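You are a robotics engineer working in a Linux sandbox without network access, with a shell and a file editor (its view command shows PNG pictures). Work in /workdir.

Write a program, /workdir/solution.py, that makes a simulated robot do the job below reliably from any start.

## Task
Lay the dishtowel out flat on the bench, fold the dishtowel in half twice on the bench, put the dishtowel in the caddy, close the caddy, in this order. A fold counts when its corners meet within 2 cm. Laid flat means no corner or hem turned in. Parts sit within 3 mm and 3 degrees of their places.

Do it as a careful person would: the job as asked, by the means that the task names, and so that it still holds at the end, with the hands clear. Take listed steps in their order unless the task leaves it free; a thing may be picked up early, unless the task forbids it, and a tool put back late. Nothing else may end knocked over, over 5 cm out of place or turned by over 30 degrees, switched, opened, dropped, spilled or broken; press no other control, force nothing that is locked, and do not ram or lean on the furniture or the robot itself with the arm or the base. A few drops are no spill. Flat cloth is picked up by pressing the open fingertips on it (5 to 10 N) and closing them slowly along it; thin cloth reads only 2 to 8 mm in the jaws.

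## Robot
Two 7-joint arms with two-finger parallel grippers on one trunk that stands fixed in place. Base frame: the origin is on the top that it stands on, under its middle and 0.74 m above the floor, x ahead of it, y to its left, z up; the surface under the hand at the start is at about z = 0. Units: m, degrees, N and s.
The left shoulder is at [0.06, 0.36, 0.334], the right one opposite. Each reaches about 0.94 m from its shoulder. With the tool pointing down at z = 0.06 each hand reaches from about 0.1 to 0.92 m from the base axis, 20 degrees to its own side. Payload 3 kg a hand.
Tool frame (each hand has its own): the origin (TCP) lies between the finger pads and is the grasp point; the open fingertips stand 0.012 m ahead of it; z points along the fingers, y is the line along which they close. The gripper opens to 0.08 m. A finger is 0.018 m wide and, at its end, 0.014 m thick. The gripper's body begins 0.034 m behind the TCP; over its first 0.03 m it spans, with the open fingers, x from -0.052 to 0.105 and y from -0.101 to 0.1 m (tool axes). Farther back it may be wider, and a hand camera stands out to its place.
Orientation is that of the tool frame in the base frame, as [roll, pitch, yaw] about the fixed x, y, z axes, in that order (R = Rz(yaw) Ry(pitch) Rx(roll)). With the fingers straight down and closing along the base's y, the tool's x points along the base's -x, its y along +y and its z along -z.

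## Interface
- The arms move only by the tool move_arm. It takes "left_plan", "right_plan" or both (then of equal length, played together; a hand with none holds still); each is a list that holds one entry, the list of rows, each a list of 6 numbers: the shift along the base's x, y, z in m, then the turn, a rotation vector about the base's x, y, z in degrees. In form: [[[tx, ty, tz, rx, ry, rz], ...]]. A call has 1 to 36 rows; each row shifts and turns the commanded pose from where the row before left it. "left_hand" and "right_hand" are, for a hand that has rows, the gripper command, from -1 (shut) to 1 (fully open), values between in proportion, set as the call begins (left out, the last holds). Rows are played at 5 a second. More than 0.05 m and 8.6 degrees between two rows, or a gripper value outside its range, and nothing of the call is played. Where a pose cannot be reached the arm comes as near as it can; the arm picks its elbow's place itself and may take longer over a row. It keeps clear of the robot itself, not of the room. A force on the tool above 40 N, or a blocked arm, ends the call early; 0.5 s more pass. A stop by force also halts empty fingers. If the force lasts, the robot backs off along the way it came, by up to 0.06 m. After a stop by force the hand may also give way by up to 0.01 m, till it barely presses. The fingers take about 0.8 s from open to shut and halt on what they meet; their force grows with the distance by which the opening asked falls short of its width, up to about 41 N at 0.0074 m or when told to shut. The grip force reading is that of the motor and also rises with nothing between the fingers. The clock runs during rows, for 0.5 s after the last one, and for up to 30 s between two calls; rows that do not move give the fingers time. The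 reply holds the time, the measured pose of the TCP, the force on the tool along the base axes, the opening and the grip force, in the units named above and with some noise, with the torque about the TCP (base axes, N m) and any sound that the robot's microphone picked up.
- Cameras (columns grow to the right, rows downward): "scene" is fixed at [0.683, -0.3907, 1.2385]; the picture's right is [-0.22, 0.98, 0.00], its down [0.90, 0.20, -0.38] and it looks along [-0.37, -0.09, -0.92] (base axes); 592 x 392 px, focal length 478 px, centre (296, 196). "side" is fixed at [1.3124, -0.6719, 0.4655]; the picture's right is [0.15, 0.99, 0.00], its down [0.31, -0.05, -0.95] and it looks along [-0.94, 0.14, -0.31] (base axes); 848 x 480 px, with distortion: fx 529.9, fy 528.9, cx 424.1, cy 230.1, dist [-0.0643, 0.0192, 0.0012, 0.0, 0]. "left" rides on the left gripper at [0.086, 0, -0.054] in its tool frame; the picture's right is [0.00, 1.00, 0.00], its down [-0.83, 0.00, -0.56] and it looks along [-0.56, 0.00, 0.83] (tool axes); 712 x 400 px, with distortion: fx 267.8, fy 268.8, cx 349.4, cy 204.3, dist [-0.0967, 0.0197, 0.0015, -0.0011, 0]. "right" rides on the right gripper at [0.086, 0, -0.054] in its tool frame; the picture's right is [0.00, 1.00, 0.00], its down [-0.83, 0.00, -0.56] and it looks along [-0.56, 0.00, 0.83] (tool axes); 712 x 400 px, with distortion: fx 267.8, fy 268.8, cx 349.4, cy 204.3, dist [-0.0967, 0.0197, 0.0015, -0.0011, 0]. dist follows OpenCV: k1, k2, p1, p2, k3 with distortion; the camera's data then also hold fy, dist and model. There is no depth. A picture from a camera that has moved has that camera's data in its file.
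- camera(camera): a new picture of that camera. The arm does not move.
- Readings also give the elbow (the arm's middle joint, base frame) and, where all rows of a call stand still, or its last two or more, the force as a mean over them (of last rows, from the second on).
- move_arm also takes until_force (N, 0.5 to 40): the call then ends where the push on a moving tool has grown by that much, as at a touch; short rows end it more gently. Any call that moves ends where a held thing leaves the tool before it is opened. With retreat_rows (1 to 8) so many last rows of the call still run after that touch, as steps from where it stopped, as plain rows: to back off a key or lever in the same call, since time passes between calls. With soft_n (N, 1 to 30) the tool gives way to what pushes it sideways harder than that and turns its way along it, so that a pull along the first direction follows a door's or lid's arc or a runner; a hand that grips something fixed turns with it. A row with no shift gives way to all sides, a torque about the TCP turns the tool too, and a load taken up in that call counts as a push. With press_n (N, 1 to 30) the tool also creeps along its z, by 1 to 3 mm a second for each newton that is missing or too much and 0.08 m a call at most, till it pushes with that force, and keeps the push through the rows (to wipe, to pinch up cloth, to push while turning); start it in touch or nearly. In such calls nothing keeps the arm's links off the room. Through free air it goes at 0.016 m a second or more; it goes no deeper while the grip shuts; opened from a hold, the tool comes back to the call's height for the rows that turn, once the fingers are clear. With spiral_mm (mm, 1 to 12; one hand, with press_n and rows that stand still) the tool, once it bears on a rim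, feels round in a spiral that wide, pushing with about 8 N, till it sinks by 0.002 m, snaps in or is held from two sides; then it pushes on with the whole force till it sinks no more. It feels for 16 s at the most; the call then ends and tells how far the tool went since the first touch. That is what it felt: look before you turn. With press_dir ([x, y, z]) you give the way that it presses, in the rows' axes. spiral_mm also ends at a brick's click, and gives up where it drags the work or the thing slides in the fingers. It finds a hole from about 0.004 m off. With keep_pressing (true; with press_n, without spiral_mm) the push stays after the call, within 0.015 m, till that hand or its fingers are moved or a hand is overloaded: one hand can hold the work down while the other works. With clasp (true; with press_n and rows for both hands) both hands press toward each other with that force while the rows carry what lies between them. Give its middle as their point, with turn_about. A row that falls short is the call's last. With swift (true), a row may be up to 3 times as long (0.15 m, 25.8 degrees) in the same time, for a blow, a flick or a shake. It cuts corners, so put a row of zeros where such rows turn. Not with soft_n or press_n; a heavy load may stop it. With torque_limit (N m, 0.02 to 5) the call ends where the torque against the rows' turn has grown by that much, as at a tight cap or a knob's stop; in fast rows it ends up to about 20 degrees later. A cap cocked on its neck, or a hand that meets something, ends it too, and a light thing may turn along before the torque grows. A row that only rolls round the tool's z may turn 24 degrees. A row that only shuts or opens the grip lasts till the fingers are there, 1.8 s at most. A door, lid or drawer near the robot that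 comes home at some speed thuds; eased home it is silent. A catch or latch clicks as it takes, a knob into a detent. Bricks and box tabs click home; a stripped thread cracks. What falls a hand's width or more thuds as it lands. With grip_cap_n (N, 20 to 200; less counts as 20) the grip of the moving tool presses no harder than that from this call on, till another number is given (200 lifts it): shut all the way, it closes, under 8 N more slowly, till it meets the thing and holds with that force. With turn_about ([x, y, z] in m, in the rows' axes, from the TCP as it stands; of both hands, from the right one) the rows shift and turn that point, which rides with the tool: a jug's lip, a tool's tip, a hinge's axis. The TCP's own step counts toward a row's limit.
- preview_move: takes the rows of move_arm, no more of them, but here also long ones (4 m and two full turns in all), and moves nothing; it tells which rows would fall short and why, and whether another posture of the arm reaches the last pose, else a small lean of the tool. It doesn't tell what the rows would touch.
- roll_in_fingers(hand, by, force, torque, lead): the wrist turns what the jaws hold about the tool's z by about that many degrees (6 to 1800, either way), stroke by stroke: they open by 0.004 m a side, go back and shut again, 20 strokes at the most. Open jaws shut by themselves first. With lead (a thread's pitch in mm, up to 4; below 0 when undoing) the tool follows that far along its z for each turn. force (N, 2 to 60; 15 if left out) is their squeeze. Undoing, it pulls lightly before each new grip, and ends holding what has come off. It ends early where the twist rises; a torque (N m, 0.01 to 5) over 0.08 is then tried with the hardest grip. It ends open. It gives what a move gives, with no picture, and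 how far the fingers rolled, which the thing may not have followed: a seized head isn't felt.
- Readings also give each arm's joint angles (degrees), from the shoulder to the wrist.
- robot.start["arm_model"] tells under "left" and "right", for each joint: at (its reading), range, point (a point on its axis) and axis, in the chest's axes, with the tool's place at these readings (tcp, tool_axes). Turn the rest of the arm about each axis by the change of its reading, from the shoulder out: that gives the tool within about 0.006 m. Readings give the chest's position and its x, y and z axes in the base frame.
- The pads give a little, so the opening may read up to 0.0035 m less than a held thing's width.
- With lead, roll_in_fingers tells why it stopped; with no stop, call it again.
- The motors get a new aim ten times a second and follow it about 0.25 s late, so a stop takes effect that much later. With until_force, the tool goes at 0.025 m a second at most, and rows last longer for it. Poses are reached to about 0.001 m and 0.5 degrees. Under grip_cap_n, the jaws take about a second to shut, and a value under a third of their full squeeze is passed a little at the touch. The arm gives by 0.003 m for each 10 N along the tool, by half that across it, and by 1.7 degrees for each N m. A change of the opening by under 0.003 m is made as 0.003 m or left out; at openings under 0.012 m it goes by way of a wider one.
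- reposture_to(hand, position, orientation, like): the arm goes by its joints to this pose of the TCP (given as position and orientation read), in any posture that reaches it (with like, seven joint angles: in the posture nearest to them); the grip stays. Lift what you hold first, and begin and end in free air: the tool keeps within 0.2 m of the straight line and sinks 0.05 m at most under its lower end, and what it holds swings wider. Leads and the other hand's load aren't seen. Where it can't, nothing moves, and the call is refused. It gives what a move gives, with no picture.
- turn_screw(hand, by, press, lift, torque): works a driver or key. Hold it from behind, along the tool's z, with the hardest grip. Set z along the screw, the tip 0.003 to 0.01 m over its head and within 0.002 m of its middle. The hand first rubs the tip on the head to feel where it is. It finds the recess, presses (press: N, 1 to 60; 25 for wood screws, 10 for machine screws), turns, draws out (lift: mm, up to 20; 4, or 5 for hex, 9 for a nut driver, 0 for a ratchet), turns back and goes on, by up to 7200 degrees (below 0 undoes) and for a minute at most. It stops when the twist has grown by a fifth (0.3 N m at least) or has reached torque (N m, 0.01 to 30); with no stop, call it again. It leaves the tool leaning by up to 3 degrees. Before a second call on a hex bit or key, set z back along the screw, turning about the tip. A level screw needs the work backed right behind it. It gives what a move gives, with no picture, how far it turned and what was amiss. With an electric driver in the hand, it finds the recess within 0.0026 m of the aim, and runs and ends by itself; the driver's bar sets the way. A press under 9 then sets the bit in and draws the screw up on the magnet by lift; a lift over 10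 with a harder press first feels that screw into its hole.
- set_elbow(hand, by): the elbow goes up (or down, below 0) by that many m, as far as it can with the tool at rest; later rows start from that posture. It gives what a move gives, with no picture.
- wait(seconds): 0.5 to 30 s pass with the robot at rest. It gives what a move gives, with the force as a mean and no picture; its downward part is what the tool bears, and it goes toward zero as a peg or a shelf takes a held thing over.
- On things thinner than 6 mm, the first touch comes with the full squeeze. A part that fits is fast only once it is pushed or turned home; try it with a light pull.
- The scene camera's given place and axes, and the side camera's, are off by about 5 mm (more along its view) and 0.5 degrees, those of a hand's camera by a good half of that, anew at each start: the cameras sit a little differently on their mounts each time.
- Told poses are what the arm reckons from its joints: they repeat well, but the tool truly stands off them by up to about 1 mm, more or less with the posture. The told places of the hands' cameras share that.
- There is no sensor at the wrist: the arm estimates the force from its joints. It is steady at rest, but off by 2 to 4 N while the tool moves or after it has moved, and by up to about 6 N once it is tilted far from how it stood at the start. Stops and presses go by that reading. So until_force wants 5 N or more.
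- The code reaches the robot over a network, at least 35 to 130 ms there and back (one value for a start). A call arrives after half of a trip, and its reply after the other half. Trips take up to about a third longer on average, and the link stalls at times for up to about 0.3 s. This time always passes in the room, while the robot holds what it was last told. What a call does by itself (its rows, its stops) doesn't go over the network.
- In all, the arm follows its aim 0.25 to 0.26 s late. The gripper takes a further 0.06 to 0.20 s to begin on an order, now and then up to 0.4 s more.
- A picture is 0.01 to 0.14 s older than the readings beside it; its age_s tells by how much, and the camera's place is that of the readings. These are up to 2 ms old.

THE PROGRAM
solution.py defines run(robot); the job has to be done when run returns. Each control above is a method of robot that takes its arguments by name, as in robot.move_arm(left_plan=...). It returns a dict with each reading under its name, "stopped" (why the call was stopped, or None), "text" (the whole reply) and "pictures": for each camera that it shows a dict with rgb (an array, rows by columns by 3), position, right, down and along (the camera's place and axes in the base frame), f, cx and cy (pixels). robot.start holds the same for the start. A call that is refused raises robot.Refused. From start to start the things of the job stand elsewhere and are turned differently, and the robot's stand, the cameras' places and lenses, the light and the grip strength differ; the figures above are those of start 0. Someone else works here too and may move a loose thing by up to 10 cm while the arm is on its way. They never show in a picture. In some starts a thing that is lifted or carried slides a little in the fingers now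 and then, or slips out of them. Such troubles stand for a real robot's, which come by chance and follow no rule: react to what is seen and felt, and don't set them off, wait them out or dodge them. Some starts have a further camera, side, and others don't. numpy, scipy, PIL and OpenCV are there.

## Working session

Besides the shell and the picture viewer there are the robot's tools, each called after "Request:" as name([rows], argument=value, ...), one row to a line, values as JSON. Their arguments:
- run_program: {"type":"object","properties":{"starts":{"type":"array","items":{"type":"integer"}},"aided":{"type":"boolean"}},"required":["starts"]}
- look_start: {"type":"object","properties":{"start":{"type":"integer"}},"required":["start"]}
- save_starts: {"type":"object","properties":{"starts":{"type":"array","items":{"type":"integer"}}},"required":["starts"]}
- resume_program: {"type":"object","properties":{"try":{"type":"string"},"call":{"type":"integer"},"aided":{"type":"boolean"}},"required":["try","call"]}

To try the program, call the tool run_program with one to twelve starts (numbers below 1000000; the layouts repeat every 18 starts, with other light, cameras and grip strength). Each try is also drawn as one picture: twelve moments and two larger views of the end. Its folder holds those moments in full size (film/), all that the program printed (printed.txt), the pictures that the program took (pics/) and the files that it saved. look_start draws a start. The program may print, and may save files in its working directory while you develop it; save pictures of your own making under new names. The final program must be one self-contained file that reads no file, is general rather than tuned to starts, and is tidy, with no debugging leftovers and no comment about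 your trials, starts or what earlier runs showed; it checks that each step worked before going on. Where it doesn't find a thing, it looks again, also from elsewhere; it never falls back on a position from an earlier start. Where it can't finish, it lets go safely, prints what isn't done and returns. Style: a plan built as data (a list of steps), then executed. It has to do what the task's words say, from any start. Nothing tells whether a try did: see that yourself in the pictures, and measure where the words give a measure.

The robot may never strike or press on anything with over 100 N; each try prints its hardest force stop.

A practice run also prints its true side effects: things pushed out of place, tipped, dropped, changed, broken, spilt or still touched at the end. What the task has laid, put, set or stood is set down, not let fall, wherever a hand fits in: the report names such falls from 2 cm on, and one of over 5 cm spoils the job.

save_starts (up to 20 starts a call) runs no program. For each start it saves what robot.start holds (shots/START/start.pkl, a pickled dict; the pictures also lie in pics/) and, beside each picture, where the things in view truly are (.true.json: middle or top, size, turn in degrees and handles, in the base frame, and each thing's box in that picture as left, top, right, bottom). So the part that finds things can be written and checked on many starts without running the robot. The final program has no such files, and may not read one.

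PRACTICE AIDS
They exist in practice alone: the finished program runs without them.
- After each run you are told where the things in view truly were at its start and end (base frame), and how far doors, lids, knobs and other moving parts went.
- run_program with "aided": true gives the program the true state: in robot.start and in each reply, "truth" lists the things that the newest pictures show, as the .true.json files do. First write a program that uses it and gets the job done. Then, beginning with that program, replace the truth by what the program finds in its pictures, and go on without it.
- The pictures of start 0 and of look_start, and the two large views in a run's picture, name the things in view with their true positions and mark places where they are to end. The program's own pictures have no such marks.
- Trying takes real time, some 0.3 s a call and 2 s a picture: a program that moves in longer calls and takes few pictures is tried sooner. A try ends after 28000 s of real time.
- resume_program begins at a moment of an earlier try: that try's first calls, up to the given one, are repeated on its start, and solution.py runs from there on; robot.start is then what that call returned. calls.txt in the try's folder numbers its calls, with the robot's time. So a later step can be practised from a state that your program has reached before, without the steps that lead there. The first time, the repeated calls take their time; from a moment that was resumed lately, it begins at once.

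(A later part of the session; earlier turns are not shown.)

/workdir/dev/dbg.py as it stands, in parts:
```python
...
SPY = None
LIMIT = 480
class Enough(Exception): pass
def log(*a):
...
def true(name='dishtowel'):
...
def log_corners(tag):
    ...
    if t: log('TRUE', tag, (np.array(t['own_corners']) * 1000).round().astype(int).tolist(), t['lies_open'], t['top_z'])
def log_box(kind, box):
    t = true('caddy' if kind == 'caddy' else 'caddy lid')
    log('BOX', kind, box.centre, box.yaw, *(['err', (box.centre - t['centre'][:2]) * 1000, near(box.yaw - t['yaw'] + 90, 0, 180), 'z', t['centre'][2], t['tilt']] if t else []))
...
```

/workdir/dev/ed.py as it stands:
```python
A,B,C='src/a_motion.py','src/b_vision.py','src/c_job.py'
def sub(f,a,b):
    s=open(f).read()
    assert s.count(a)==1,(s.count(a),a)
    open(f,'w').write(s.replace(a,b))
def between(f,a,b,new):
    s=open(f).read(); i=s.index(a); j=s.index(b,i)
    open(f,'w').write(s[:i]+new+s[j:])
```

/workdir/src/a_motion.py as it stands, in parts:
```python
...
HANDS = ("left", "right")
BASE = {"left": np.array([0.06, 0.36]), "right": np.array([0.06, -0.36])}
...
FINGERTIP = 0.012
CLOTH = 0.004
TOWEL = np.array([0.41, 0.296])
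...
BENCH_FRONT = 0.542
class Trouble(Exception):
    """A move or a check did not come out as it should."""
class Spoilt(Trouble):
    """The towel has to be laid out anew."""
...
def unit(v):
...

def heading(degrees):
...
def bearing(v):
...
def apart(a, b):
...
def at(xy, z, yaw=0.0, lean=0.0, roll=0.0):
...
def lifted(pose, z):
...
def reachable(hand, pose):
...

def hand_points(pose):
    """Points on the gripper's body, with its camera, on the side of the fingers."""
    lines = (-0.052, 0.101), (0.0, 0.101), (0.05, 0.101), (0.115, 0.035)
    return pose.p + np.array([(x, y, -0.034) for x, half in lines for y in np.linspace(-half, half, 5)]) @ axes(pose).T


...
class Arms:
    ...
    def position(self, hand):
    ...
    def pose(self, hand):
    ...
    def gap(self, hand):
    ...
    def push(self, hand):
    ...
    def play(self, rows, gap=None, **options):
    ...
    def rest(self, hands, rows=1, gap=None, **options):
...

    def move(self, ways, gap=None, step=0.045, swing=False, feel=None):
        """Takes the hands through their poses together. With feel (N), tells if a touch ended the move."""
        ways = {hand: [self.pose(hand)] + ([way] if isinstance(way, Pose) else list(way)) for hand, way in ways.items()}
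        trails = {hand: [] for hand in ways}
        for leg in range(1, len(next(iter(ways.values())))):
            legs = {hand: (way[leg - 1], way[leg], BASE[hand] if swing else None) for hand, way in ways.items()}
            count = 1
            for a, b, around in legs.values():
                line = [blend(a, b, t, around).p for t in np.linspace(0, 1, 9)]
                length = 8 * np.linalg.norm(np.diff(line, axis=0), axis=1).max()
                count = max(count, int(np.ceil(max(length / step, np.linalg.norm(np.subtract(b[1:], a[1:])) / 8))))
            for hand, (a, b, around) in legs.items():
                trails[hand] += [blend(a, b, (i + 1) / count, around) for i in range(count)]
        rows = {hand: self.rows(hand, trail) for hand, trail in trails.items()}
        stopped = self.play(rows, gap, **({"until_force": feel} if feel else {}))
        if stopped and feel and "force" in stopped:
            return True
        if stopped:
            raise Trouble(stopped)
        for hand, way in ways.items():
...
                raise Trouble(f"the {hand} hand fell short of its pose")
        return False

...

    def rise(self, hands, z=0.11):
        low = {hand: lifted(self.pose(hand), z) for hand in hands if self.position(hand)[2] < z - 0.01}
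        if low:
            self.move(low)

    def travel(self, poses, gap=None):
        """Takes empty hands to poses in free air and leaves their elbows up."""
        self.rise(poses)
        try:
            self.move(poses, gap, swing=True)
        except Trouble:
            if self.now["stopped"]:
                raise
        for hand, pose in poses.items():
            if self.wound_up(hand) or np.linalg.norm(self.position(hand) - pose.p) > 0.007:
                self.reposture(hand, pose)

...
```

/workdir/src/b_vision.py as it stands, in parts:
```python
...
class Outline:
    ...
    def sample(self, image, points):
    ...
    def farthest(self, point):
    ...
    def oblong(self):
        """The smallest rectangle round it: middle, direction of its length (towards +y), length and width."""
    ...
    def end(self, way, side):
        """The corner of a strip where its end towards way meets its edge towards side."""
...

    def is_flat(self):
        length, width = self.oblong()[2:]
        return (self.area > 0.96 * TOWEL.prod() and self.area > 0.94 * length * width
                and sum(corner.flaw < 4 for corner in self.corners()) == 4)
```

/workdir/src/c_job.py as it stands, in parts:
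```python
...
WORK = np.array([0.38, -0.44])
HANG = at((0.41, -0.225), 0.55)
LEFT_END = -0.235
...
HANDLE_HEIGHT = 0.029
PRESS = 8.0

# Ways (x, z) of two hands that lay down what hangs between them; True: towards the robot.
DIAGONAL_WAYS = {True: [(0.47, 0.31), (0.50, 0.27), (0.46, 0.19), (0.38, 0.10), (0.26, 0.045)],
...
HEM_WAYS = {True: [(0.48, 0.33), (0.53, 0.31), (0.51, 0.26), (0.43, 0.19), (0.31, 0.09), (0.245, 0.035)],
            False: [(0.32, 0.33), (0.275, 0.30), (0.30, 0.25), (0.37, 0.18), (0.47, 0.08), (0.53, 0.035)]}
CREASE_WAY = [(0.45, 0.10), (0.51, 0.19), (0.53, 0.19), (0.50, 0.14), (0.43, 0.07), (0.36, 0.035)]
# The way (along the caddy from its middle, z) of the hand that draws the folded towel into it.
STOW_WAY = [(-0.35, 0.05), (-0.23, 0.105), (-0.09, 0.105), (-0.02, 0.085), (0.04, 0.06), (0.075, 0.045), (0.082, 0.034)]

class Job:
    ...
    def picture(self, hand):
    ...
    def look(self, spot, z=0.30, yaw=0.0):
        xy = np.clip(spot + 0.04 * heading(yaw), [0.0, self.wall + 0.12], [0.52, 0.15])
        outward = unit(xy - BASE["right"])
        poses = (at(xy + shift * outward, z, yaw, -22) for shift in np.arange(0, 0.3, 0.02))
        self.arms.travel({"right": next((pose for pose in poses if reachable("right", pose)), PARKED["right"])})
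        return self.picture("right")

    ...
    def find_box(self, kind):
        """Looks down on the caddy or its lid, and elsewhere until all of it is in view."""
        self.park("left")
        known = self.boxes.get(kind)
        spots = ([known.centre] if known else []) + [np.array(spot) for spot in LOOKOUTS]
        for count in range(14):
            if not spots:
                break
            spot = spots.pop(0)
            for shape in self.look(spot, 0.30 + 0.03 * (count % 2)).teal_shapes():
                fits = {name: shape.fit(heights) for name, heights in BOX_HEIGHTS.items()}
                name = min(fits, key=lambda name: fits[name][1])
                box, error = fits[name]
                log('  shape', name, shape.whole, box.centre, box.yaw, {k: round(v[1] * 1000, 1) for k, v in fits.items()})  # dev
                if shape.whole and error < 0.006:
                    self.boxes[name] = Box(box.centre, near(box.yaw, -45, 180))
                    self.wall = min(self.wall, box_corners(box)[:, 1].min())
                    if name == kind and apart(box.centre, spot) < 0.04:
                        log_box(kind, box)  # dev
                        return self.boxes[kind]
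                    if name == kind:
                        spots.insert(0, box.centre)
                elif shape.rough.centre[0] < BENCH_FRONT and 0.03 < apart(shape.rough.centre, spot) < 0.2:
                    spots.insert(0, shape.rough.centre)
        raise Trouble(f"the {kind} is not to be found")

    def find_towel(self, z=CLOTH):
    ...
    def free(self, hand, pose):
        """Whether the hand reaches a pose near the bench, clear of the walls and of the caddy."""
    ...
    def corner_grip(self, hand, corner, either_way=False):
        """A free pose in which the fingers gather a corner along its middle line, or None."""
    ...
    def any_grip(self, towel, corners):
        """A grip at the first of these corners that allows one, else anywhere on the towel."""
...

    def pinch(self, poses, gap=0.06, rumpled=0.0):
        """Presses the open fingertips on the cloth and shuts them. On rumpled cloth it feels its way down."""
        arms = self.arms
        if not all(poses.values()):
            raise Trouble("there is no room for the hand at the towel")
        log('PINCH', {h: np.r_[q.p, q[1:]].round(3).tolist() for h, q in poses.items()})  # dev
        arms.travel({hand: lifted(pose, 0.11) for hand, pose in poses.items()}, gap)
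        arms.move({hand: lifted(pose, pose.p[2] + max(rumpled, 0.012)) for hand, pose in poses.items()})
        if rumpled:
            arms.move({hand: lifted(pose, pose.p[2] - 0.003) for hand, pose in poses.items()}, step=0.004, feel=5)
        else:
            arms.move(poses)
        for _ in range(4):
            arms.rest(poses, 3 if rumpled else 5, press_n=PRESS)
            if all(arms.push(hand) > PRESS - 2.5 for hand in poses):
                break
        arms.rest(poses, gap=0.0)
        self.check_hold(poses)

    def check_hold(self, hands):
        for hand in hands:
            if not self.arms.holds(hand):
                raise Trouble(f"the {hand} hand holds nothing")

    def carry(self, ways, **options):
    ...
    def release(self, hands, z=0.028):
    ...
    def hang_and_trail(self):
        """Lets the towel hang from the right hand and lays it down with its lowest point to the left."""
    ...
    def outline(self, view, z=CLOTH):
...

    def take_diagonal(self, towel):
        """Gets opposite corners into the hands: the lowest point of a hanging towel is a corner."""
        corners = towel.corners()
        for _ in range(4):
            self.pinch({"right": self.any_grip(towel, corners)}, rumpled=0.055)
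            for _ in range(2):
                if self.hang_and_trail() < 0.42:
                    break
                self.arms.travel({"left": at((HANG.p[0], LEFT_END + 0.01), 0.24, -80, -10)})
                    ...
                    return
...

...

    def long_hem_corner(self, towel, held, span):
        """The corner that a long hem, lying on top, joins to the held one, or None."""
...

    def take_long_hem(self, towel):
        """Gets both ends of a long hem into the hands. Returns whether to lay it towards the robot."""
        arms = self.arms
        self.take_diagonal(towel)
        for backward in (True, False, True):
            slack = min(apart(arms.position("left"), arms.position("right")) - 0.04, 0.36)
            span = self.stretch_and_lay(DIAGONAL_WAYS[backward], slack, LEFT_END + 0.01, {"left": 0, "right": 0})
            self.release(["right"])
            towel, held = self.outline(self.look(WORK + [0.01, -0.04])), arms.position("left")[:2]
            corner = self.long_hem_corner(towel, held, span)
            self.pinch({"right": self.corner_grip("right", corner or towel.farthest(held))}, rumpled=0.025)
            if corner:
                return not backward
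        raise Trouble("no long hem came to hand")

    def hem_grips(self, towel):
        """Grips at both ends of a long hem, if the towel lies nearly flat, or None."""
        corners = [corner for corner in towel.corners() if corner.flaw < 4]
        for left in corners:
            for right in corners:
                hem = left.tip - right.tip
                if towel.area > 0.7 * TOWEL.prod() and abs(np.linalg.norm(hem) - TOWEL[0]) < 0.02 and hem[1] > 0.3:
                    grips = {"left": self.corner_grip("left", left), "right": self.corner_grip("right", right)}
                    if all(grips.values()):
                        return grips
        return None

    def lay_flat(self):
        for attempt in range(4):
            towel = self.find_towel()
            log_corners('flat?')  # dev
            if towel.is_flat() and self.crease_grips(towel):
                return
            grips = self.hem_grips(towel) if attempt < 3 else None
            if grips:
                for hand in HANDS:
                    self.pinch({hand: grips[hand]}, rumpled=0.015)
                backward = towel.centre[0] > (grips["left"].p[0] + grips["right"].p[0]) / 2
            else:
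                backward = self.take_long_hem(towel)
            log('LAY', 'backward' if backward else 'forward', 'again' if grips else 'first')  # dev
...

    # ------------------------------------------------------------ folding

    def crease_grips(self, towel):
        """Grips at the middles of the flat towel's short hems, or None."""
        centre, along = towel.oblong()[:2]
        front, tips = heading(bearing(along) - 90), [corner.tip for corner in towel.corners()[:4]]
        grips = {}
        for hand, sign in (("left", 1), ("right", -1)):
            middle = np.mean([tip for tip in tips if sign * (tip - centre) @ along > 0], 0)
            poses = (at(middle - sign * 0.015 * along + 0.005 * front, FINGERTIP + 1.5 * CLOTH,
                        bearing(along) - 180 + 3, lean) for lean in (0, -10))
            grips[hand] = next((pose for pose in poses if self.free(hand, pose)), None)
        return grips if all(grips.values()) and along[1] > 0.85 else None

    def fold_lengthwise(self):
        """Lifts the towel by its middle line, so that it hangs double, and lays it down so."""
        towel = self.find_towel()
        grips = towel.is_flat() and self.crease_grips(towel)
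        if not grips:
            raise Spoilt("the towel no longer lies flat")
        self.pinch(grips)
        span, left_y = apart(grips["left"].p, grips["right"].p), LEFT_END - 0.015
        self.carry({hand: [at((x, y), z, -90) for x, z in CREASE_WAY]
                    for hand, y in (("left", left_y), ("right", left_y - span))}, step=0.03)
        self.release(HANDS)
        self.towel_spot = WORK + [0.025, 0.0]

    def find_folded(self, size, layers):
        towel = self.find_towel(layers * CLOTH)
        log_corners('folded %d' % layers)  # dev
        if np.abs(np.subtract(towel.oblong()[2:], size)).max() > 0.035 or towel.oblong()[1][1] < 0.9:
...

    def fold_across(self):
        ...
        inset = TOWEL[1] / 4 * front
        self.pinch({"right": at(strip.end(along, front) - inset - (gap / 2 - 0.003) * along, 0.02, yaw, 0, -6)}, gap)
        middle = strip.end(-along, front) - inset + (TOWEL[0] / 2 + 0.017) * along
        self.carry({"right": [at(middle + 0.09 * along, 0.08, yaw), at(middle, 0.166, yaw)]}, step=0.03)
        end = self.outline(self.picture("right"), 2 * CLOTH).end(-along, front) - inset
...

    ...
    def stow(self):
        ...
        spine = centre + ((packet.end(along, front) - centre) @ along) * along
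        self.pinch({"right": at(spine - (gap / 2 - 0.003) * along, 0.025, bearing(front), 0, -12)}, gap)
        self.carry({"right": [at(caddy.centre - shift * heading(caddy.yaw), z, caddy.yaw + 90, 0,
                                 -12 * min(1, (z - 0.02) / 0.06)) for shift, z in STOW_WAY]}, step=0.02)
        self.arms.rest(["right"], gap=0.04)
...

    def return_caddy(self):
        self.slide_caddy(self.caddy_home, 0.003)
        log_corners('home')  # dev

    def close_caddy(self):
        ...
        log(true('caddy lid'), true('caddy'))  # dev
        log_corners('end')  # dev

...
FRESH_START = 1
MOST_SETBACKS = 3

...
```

```bash
cd /workdir && python3 - <<'E'
exec(open('dev/ed.py').read())
between(A,"    def rise(","    def travel(",'''    def rise(self, hands, z=0.11):
        low = {hand: within_reach(hand, lifted(self.pose(hand), z)) for hand in hands if self.position(hand)[2] < z - 0.015}
        if low:
            self.move(low)

''')
sub(A,'''def hand_points(''','''def within_reach(hand, pose):
    """The pose, moved away from the shoulder if it lies too close to it."""
    outward = np.r_[unit(pose.p[:2] - BASE[hand]), 0.0]
    poses = (pose._replace(p=pose.p + shift * outward) for shift in np.arange(0, 0.3, 0.01))
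    return next((moved for moved in poses if reachable(hand, moved)), pose)


def hand_points(''')
between(B,"    def is_flat(","\n\n\n",'''    def is_covered(self, corner):
        """Whether the edge of another layer runs across a corner."""
        line = corner.tip + np.arange(0.015, 0.075, 0.001)[:, None] * corner.inward
        seams, aside = self.seams(), 0.006 * heading(bearing(corner.inward) + 90)
        return np.median([self.sample(seams, line + k * aside).max() for k in (-1, 0, 1)]) > 0.1

    def is_flat(self):
        """Whether it shows its full size, out to all four corners, and lies wholly on the bench."""
        centre, along, length, width = self.oblong()
        u, v = length / 2 * along, width / 2 * heading(bearing(along) + 90)
        missing = max(np.linalg.norm(self.ring - centre - k, axis=1).min() for k in (u + v, u - v, v - u, -u - v))
        return (self.area > 0.98 * TOWEL.prod() and missing < 0.016 and width > TOWEL[1] - 0.006
                and self.ring[:, 0].max() < BENCH_FRONT)''')
between(C,"# Ways (x, z)","CREASE_WAY",'''# Ways (x, z) of two hands that lay down what hangs between them; True: towards the robot.
# Laid away from the robot, the pinched corners end over the bench's edge, where they drop open.
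DIAGONAL_WAYS = {True: [(0.47, 0.31), (0.51, 0.27), (0.48, 0.19), (0.40, 0.10), (0.285, 0.045)],
                 False: [(0.32, 0.31), (0.27, 0.27), (0.31, 0.19), (0.38, 0.10), (0.50, 0.045)]}
HEM_WAYS = {True: [(0.48, 0.33), (0.53, 0.31), (0.52, 0.26), (0.45, 0.19), (0.34, 0.09), (0.275, 0.035)],
            False: [(0.32, 0.33), (0.275, 0.30), (0.30, 0.25), (0.38, 0.18), (0.49, 0.08), (0.555, 0.035)]}
BACK_HEM = 0.226
''')
sub(C,"PRESS = 8.0","PRESS = 9.0")
between(C,"        outward = unit(xy - BASE","        return self.picture(\"right\")",'''        self.arms.travel({"right": within_reach("right", at(xy, z, yaw, -22))})
''')
sub(C,'''                elif shape.rough.centre[0] < BENCH_FRONT and 0.03 < apart(shape.rough.centre, spot) < 0.2:
''','''                elif (shape.rough.centre[0] < BENCH_FRONT and apart(shape.rough.centre, spot) > 0.03 and count < 6
                      and all(apart(shape.rough.centre, seen.centre) > 0.15 for seen in self.boxes.values())):
''')
between(C,"    def pinch(","    def check_hold",'''    def touch(self, poses, gap, rumpled=0.0):
        """Presses the open fingertips on the cloth. Onto rumpled cloth they feel their way from that much higher."""
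        arms = self.arms
        if not all(poses.values()):
            raise Trouble("there is no room for the hand at the towel")
        log('PINCH', {h: np.r_[q.p, q[1:]].round(3).tolist() for h, q in poses.items()})  # dev
        arms.travel({hand: lifted(pose, 0.11) for hand, pose in poses.items()}, gap)
        arms.move({hand: lifted(pose, pose.p[2] + max(rumpled, 0.012)) for hand, pose in poses.items()})
        if rumpled:
            arms.move({hand: lifted(pose, pose.p[2] - 0.003) for hand, pose in poses.items()}, step=0.004, feel=5)
        else:
            arms.move(poses)
        for _ in range(4):
            arms.rest(poses, 4 if rumpled else 5, press_n=PRESS)
            if all(arms.push(hand) > PRESS - 2 for hand in poses):
                return

    def pinch(self, poses, gap=0.06, rumpled=0.0):
        """Shuts the fingers along the cloth and tells if all hands have some. If not, they open again."""
        self.touch(poses, gap, rumpled)
        self.arms.rest(poses, gap=0.0)
        if all(self.arms.gap(hand) > 0.0025 for hand in poses):
            return True
        log('NOTE miss')  # dev
        self.arms.rest(poses, gap=gap)
        return False

''')
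between(C,"    def take_diagonal","    def long_hem_corner",'''    def take_tip(self):
        """The left hand takes the far end of what the right hand has laid down, unless another layer covers it."""
        for _ in range(3):
            self.arms.travel({"left": at((HANG.p[0], LEFT_END + 0.01), 0.24, -80, -10)})
            towel = self.outline(self.picture("left"))
            tip = towel.farthest(self.arms.position("right"))
            tip = next((corner for corner in towel.corners() if corner.flaw < 4 and apart(corner.tip, tip.tip) < 0.03), tip)
            log('TIP', tip.tip, tip.flaw + 100 * towel.is_covered(tip), bearing(tip.inward), apart(tip.tip, self.arms.position('right')))  # dev
            if towel.is_covered(tip):
                return False
            if self.pinch({"left": self.corner_grip("left", tip)}, rumpled=0.025):
                return True
        return False

    def take_diagonal(self, towel):
        """Gets opposite corners into the hands: the lowest point of a hanging towel is a corner."""
        corners = towel.corners()
        for _ in range(6):
            caught = self.pinch({"right": self.any_grip(towel, corners)}, rumpled=0.055)
            if caught and self.hang_and_trail() > 0.42 and self.take_tip():
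                return
            last = self.arms.position("right")
            if caught:
                self.release(["right"], 0.04)
            towel = self.find_towel()
            corners = sorted(towel.corners(), key=lambda corner: corner.flaw - 20 * apart(corner.tip, last))
        raise Trouble("no corner of the towel came to hand")

    def stretch_and_lay(self, way, slack, yaws):
        """Draws the towel taut between the hands, takes both along a way and returns how far apart they are."""
        arms, (x, z) = self.arms, way[0]

        def poses(x, z, span):
            return {"left": at((x, LEFT_END), z, yaws[0], 10 * (x > 0.54)), "right": at((x, LEFT_END - span), z, yaws[1], -18)}

        self.carry({hand: [lifted(arms.pose(hand), 0.07), poses(0.39, 0.2, slack)[hand], poses(x, z, slack)[hand]]
                    for hand in HANDS}, swing=True)
        if not self.carry({"right": poses(x, z, slack + 0.17)["right"]}, step=0.01, feel=5):
            raise Trouble("the towel did not come taut")
        span = arms.position("left")[1] - arms.position("right")[1] - 0.008
        log('SPAN', span)  # dev
        self.towel_spot = WORK
        self.carry({hand: [poses(x, z, span)[hand] for x, z in way[1:]] for hand in HANDS}, step=0.04)
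        return span

''')
between(C,"    def take_long_hem","    # ------------------------------------------------------------ folding",'''    def take_long_hem(self, towel):
        """Gets both ends of a long hem into the hands. Returns whether to lay it towards the robot."""
        arms = self.arms
        self.take_diagonal(towel)
        for backward in (True, False, True):
            slack = min(apart(arms.position("left"), arms.position("right")) - 0.04, 0.36)
            span = self.stretch_and_lay(DIAGONAL_WAYS[backward], slack, (0, 0))
            self.release(["right"], 0.032)
            for _ in range(3):
                towel, held = self.outline(self.look(WORK + [0.01, -0.04])), arms.position("left")[:2]
                corner = self.long_hem_corner(towel, held, span)
                if self.pinch({"right": self.corner_grip("right", corner or towel.farthest(held))}, rumpled=0.025):
                    break
            self.check_hold(HANDS)
            if corner:
                return not backward
        raise Trouble("no long hem came to hand")

    def open_hem(self, towel):
        """The corners of a long hem that both hands can take, the front one first, or None."""
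        corners = sorted((corner for corner in towel.corners() if corner.flaw < 4), key=lambda corner: -corner.tip[0])
        for left in corners:
            for right in corners:
                hem = left.tip - right.tip
                if (towel.area > 0.65 * TOWEL.prod() and abs(np.linalg.norm(hem) - TOWEL[0]) < 0.015 and hem[1] > 0.33
                        and self.corner_grip("left", left) and self.corner_grip("right", right)):
                    return {"left": left, "right": right}
        return None

    def draw_back(self, hem):
        """Slides the spread towel wholly onto the bench, with the fingertips near its back hem."""
        def poses(left, along):
            inside = left + 0.045 * heading(bearing(along) - 90)
            return {"left": at(inside - 0.045 * along, 0.018, bearing(along) - 260),
                    "right": at(inside - (TOWEL[0] - 0.045) * along, 0.02, bearing(along) - 90, -15)}

        self.touch(poses(hem["left"].tip, unit(hem["left"].tip - hem["right"].tip)), 0.03)
        goals = poses(np.array([BACK_HEM, LEFT_END]), heading(90))
        self.arms.move({hand: lifted(goals[hand], self.arms.position(hand)[2]) for hand in HANDS}, step=0.01,
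                       press_n=PRESS - 2, press_dir=[0, 0, -1])
        self.arms.rise(HANDS)

    def lay_flat(self):
        towel = self.find_towel()
        for _ in range(7):
            log_corners('flat?')  # dev
            if self.crease_grips(towel):
                return
            hem = self.open_hem(towel)
            if hem and towel.area > 0.88 * TOWEL.prod() and towel.ring[:, 0].max() > BENCH_FRONT:
                log('LAY draw first')  # dev
                self.draw_back(hem)
            else:
                if hem:
                    for hand in HANDS:
                        self.pinch({hand: self.corner_grip(hand, hem[hand])}, rumpled=0.015)
                        self.check_hold([hand])
                    backward = towel.centre[0] > (hem["left"].tip[0] + hem["right"].tip[0]) / 2
                else:
                    backward = self.take_long_hem(towel)
                log('LAY', 'backward' if backward else 'forward', 'again' if hem else 'first')  # dev
                slack = min(apart(self.arms.position("left"), self.arms.position("right")) - 0.02, 0.27)
                self.stretch_and_lay(HEM_WAYS[bool(backward)], slack, (0, -30) if backward else (-15, 15))
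                self.release(HANDS)
            towel = self.find_towel()
        raise Trouble("the towel does not lie flat")

''')
between(C,"    def crease_grips","    def find_folded",'''    def crease_grips(self, towel):
        """Grips at the middles of the short hems; None unless the towel lies flat and handy."""
        centre, along = towel.oblong()[:2]
        if not towel.is_flat() or along[1] < 0.9:
            return None
        front, grips = heading(bearing(along) - 90), {}
        for hand, sign in (("left", 1), ("right", -1)):
            middle = (towel.end(sign * along, front) + towel.end(sign * along, -front)) / 2
            poses = (at(middle - sign * 0.015 * along + 0.005 * front, FINGERTIP + 1.5 * CLOTH,
                        bearing(along) - 180 + 3, lean) for lean in (0, -10))
            grips[hand] = next((pose for pose in poses if self.free(hand, pose)), None)
        return grips if all(grips.values()) else None

    def fold_lengthwise(self):
        """Lifts the towel by its middle line, so that it hangs double, and lays it down so."""
        grips = self.crease_grips(self.find_towel())
        if not grips:
            raise Spoilt("the towel no longer lies flat")
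        self.pinch(grips)
        self.check_hold(HANDS)
        span, left_y = apart(grips["left"].p, grips["right"].p), LEFT_END - 0.015
        self.carry({hand: [at((x, y), z, -90) for x, z in CREASE_WAY]
                    for hand, y in (("left", left_y), ("right", left_y - span))}, step=0.03)
        self.release(HANDS)
        self.towel_spot = WORK + [0.025, 0.0]

''')
sub(C,'''0.02, yaw, 0, -6)}, gap)
''','''0.02, yaw, 0, -6)}, gap)
        self.check_hold(["right"])
''')
sub(C,'''0.025, bearing(front), 0, -12)}, gap)
''','''0.025, bearing(front), 0, -12)}, gap)
        self.check_hold(["right"])
''')
sub(A,"step=0.045, swing=False, feel=None):","step=0.045, swing=False, feel=None, **options):")
sub(A,'''self.play(rows, gap, **({"until_force": feel} if feel else {}))''','''self.play(rows, gap, **options, **({"until_force": feel} if feel else {}))''')
sub(C,"log_corners('folded %d' % layers)  # dev","log_corners('folded %d' % layers); log_spread(layers)  # dev")
sub(C,"log_corners('end')  # dev","log_spread(9)  # dev")
sub(C,"log_corners('home')  # dev","log_spread(6)  # dev")
sub(C,"MOST_SETBACKS = 3","MOST_SETBACKS = 6")
sub('dev/dbg.py',"def log_box(",'''def log_spread(n):
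    t = true()
    if not t: return
    C = np.array(t['own_corners']) * 1000
    if n == 2:
        C = C[np.argsort(C[:, 1])]; o = []
        for P in (C[:2], C[2:]):
            P = P[np.argsort(P[:, 2])]; o.append((P[1, :2] - P[0, :2]).round().astype(int).tolist())
        log('SPREAD', 2, str(o).replace(' ', ''))
    else: log('SPREAD', n, '=%.0f' % np.linalg.norm(C[:, None, :2] - C[:, :2], axis=2).max())
def log_box(''')
sub('dev/dbg.py',"LIMIT = 480","LIMIT = 450")
E
./build; grep -n "def end" -A8 src/b_vision.py
```

```text
 1099  6219 54784 solution.py
233:    def end(self, way, side):
234-        """The corner of a strip where its end towards way meets its edge towards side."""
235-        along, across = self.ring @ way, self.ring @ side
236-        last = along > np.percentile(along, 98) - 0.05
237-        middle = (across[last].min() + across[last].max()) / 2
238-        reach = np.median(along[last & (np.abs(across - middle) < 0.045)])
239-        return reach * way + np.median(across[(np.abs(along - reach + 0.03) < 0.02) & (across > middle)]) * side
240-
241-    def whole(self):
```

```bash
cd /workdir && wc -l src/* && cat src/a_motion.py
```

```text
  231 src/a_motion.py
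  258 src/b_vision.py
  540 src/c_job.py
 1029 total
"""Lays the dishtowel flat, folds it twice, puts it in the caddy and closes the caddy."""
from collections import namedtuple
from contextlib import suppress

import cv2
import numpy as np
from scipy import ndimage, optimize
from scipy.spatial.transform import Rotation

HANDS = ("left", "right")
BASE = {"left": np.array([0.06, 0.36]), "right": np.array([0.06, -0.36])}
SHOULDER_HEIGHT = 0.334
FINGERTIP = 0.012
CLOTH = 0.004
TOWEL = np.array([0.41, 0.296])
BOX = np.array([0.26, 0.20])
BOX_HEIGHTS = {"caddy": (0.0, 0.055), "lid": (0.010, 0.014)}
BENCH_FRONT = 0.542


class Trouble(Exception):
    """A move or a check did not come out as it should."""


class Spoilt(Trouble):
    """The towel has to be laid out anew."""


# ---------------------------------------------------------------- geometry

# The hand camera looks towards yaw and the fingers close across it. A lean tips the
# fingers towards yaw, a roll towards yaw + 90.
Pose = namedtuple("Pose", "p yaw lean roll")
Box = namedtuple("Box", "centre yaw")


def unit(v):
    return np.asarray(v, float) / max(np.linalg.norm(v), 1e-9)


def heading(degrees):
    return np.array([np.cos(np.radians(degrees)), np.sin(np.radians(degrees))])


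def bearing(v):
    return float(np.degrees(np.arctan2(v[1], v[0])))


def apart(a, b):
    return float(np.linalg.norm(np.subtract(a[:2], b[:2])))


def near(angle, to, period=360.0):
    return to + (angle - to + period / 2) % period - period / 2


def at(xy, z, yaw=0.0, lean=0.0, roll=0.0):
    return Pose(np.array([xy[0], xy[1], z], float), float(yaw), float(lean), float(roll))


def lifted(pose, z):
    return at(pose.p, z, *pose[1:])


def axes(pose):
    turn = Rotation.from_euler("yxz", [-pose.lean, pose.roll, pose.yaw], degrees=True)
    return turn.as_matrix() @ np.diag([-1.0, 1.0, -1.0])


def blend(a, b, t, around=None):
    p = a.p + t * (b.p - a.p)
    if around is not None:
        u, v = a.p[:2] - around, b.p[:2] - around
        radius = (1 - t) * np.linalg.norm(u) + t * np.linalg.norm(v)
        p[:2] = around + radius * heading((1 - t) * bearing(u) + t * bearing(v))
    return Pose(p, *(u + t * (v - u) for u, v in zip(a[1:], b[1:])))


def easy_yaw(hand, p):
    """The yaw at which the last joint stands in the middle of its range."""
    return bearing(p[:2] - BASE[hand]) + (45 if hand == "right" else -45)


def reachable(hand, pose):
    fingers = axes(pose)[:, 2]
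    flange = pose.p - 0.21 * fingers - np.r_[BASE[hand], SHOULDER_HEIGHT]
    wrist = flange - 0.088 * unit(flange - fingers * (flange @ fingers))
    return 0.235 < np.linalg.norm(wrist) < 0.70 and abs(pose.yaw - easy_yaw(hand, pose.p)) < 150


def within_reach(hand, pose):
    """The pose, moved away from the shoulder if it lies too close to it."""
    outward = np.r_[unit(pose.p[:2] - BASE[hand]), 0.0]
    poses = (pose._replace(p=pose.p + shift * outward) for shift in np.arange(0, 0.3, 0.01))
    return next((moved for moved in poses if reachable(hand, moved)), pose)


def hand_points(pose):
    """Points on the gripper's body, with its camera, on the side of the fingers."""
    lines = (-0.052, 0.101), (0.0, 0.101), (0.05, 0.101), (0.115, 0.035)
    return pose.p + np.array([(x, y, -0.034) for x, half in lines for y in np.linspace(-half, half, 5)]) @ axes(pose).T


def mismatch(a, b):
    """How far the corners of two boxes are from each other."""
    return np.linalg.norm(box_corners(a) - box_corners(Box(b.centre, near(b.yaw, a.yaw, 180))), axis=1).max()


def box_corners(box):
    u, v = BOX[0] / 2 * heading(box.yaw), BOX[1] / 2 * heading(box.yaw + 90)
    return box.centre + np.array([u + v, u - v, -u - v, -u + v])


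def outside_box(points, box, rounding=0.01):
    """How far points lie outside the footprint of the caddy or its lid (below 0: inside)."""
    q = (np.asarray(points)[..., :2] - box.centre) @ np.c_[heading(box.yaw), heading(box.yaw + 90)]
    q = np.abs(q) - BOX / 2 + rounding
    return np.linalg.norm(np.maximum(q, 0), axis=-1) + np.minimum(q.max(-1), 0) - rounding


# ---------------------------------------------------------------- arms

class Arms:
    def __init__(self, robot):
        self.robot = robot
        self.now = dict(robot.start)

    def position(self, hand):
        return np.array(self.now[hand + "_position"], float)

    def rotation(self, hand):
        return Rotation.from_euler("xyz", self.now[hand + "_orientation"], degrees=True).as_matrix()

    def pose(self, hand):
        turn = Rotation.from_matrix(self.rotation(hand) @ np.diag([-1.0, 1.0, -1.0]))
        pitch, roll, yaw = turn.as_euler("yxz", degrees=True)
        p = self.position(hand)
        return Pose(p, near(yaw, easy_yaw(hand, p)), -pitch, roll)

    def gap(self, hand):
        return self.now[hand + "_finger_gap"]

    def push(self, hand):
        return self.now[hand + "_contact_force"][2]

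    def holds(self, hand):
        return 0.0012 < self.gap(hand) < 0.026

    def call(self, control, **arguments):
        try:
            reply = getattr(self.robot, control)(**arguments)
        except self.robot.Refused as refusal:
            raise Trouble(f"{control} was refused: {refusal}") from None
        self.now.update(reply)
        return reply

    def play(self, rows, gap=None, **options):
        for first in range(0, len(next(iter(rows.values()))), 36):
            plans = {hand + "_plan": [part[first:first + 36]] for hand, part in rows.items()}
            grips = {} if gap is None else {hand + "_hand": float(np.clip(gap / 0.04 - 1, -1, 1)) for hand in rows}
            stopped = self.call("move_arm", **plans, **grips, **options)["stopped"]
            if stopped:
                return stopped
        return None

    def rest(self, hands, rows=1, gap=None, **options):
        return self.play({hand: [[0.0] * 6] * rows for hand in hands}, gap, **options)

    def move(self, ways, gap=None, step=0.045, swing=False, feel=None, **options):
        """Takes the hands through their poses together. With feel (N), tells if a touch ended the move."""
        ways = {hand: [self.pose(hand)] + ([way] if isinstance(way, Pose) else list(way)) for hand, way in ways.items()}
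        trails = {hand: [] for hand in ways}
        for leg in range(1, len(next(iter(ways.values())))):
            legs = {hand: (way[leg - 1], way[leg], BASE[hand] if swing else None) for hand, way in ways.items()}
            count = 1
            for a, b, around in legs.values():
                line = [blend(a, b, t, around).p for t in np.linspace(0, 1, 9)]
                length = 8 * np.linalg.norm(np.diff(line, axis=0), axis=1).max()
                count = max(count, int(np.ceil(max(length / step, np.linalg.norm(np.subtract(b[1:], a[1:])) / 8))))
            for hand, (a, b, around) in legs.items():
                trails[hand] += [blend(a, b, (i + 1) / count, around) for i in range(count)]
        rows = {hand: self.rows(hand, trail) for hand, trail in trails.items()}
        stopped = self.play(rows, gap, **options, **({"until_force": feel} if feel else {}))
        if stopped and feel and "force" in stopped:
            return True
        if stopped:
            raise Trouble(stopped)
        for hand, way in ways.items():
            if np.linalg.norm(self.position(hand) - way[-1].p) > 0.014:
                raise Trouble(f"the {hand} hand fell short of its pose")
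        return False

    def rows(self, hand, trail):
        p, r, rows = self.position(hand), self.rotation(hand), []
        for pose in trail:
            turn = Rotation.from_matrix(axes(pose) @ r.T).as_rotvec(degrees=True)
            turn *= min(1.0, 8.5 / max(np.linalg.norm(turn), 1e-9))
            rows.append([*map(float, pose.p - p), *map(float, turn)])
            p, r = pose.p, Rotation.from_rotvec(turn, degrees=True).as_matrix() @ r
        return rows

    def rise(self, hands, z=0.11):
        low = {hand: within_reach(hand, lifted(self.pose(hand), z)) for hand in hands if self.position(hand)[2] < z - 0.015}
        if low:
            self.move(low)

    def travel(self, poses, gap=None):
        """Takes empty hands to poses in free air and leaves their elbows up."""
        self.rise(poses)
        try:
            self.move(poses, gap, swing=True)
        except Trouble:
            if self.now["stopped"]:
                raise
        for hand, pose in poses.items():
            if self.wound_up(hand) or np.linalg.norm(self.position(hand) - pose.p) > 0.007:
                self.reposture(hand, pose)

    def wound_up(self, hand):
        sideways = (self.now[hand + "_elbow"][:2] - BASE[hand]) @ heading(easy_yaw(hand, self.position(hand))
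                                                                         + (45 if hand == "right" else 135))
        return abs(self.now[hand + "_joint angles"][2]) > 75 or abs(sideways) > 0.17

    def reposture(self, hand, pose):
        azimuth, side = bearing(pose.p[:2] - BASE[hand]), 1 if hand == "right" else -1
        self.call("reposture_to", hand=hand, position=pose.p.tolist(),
                  orientation=Rotation.from_matrix(axes(pose)).as_euler("xyz", degrees=True).tolist(),
                  like=[side * azimuth, 10.0, 0.0, 115.0, 0.0, 55.0, side * (azimuth - pose.yaw)])
```

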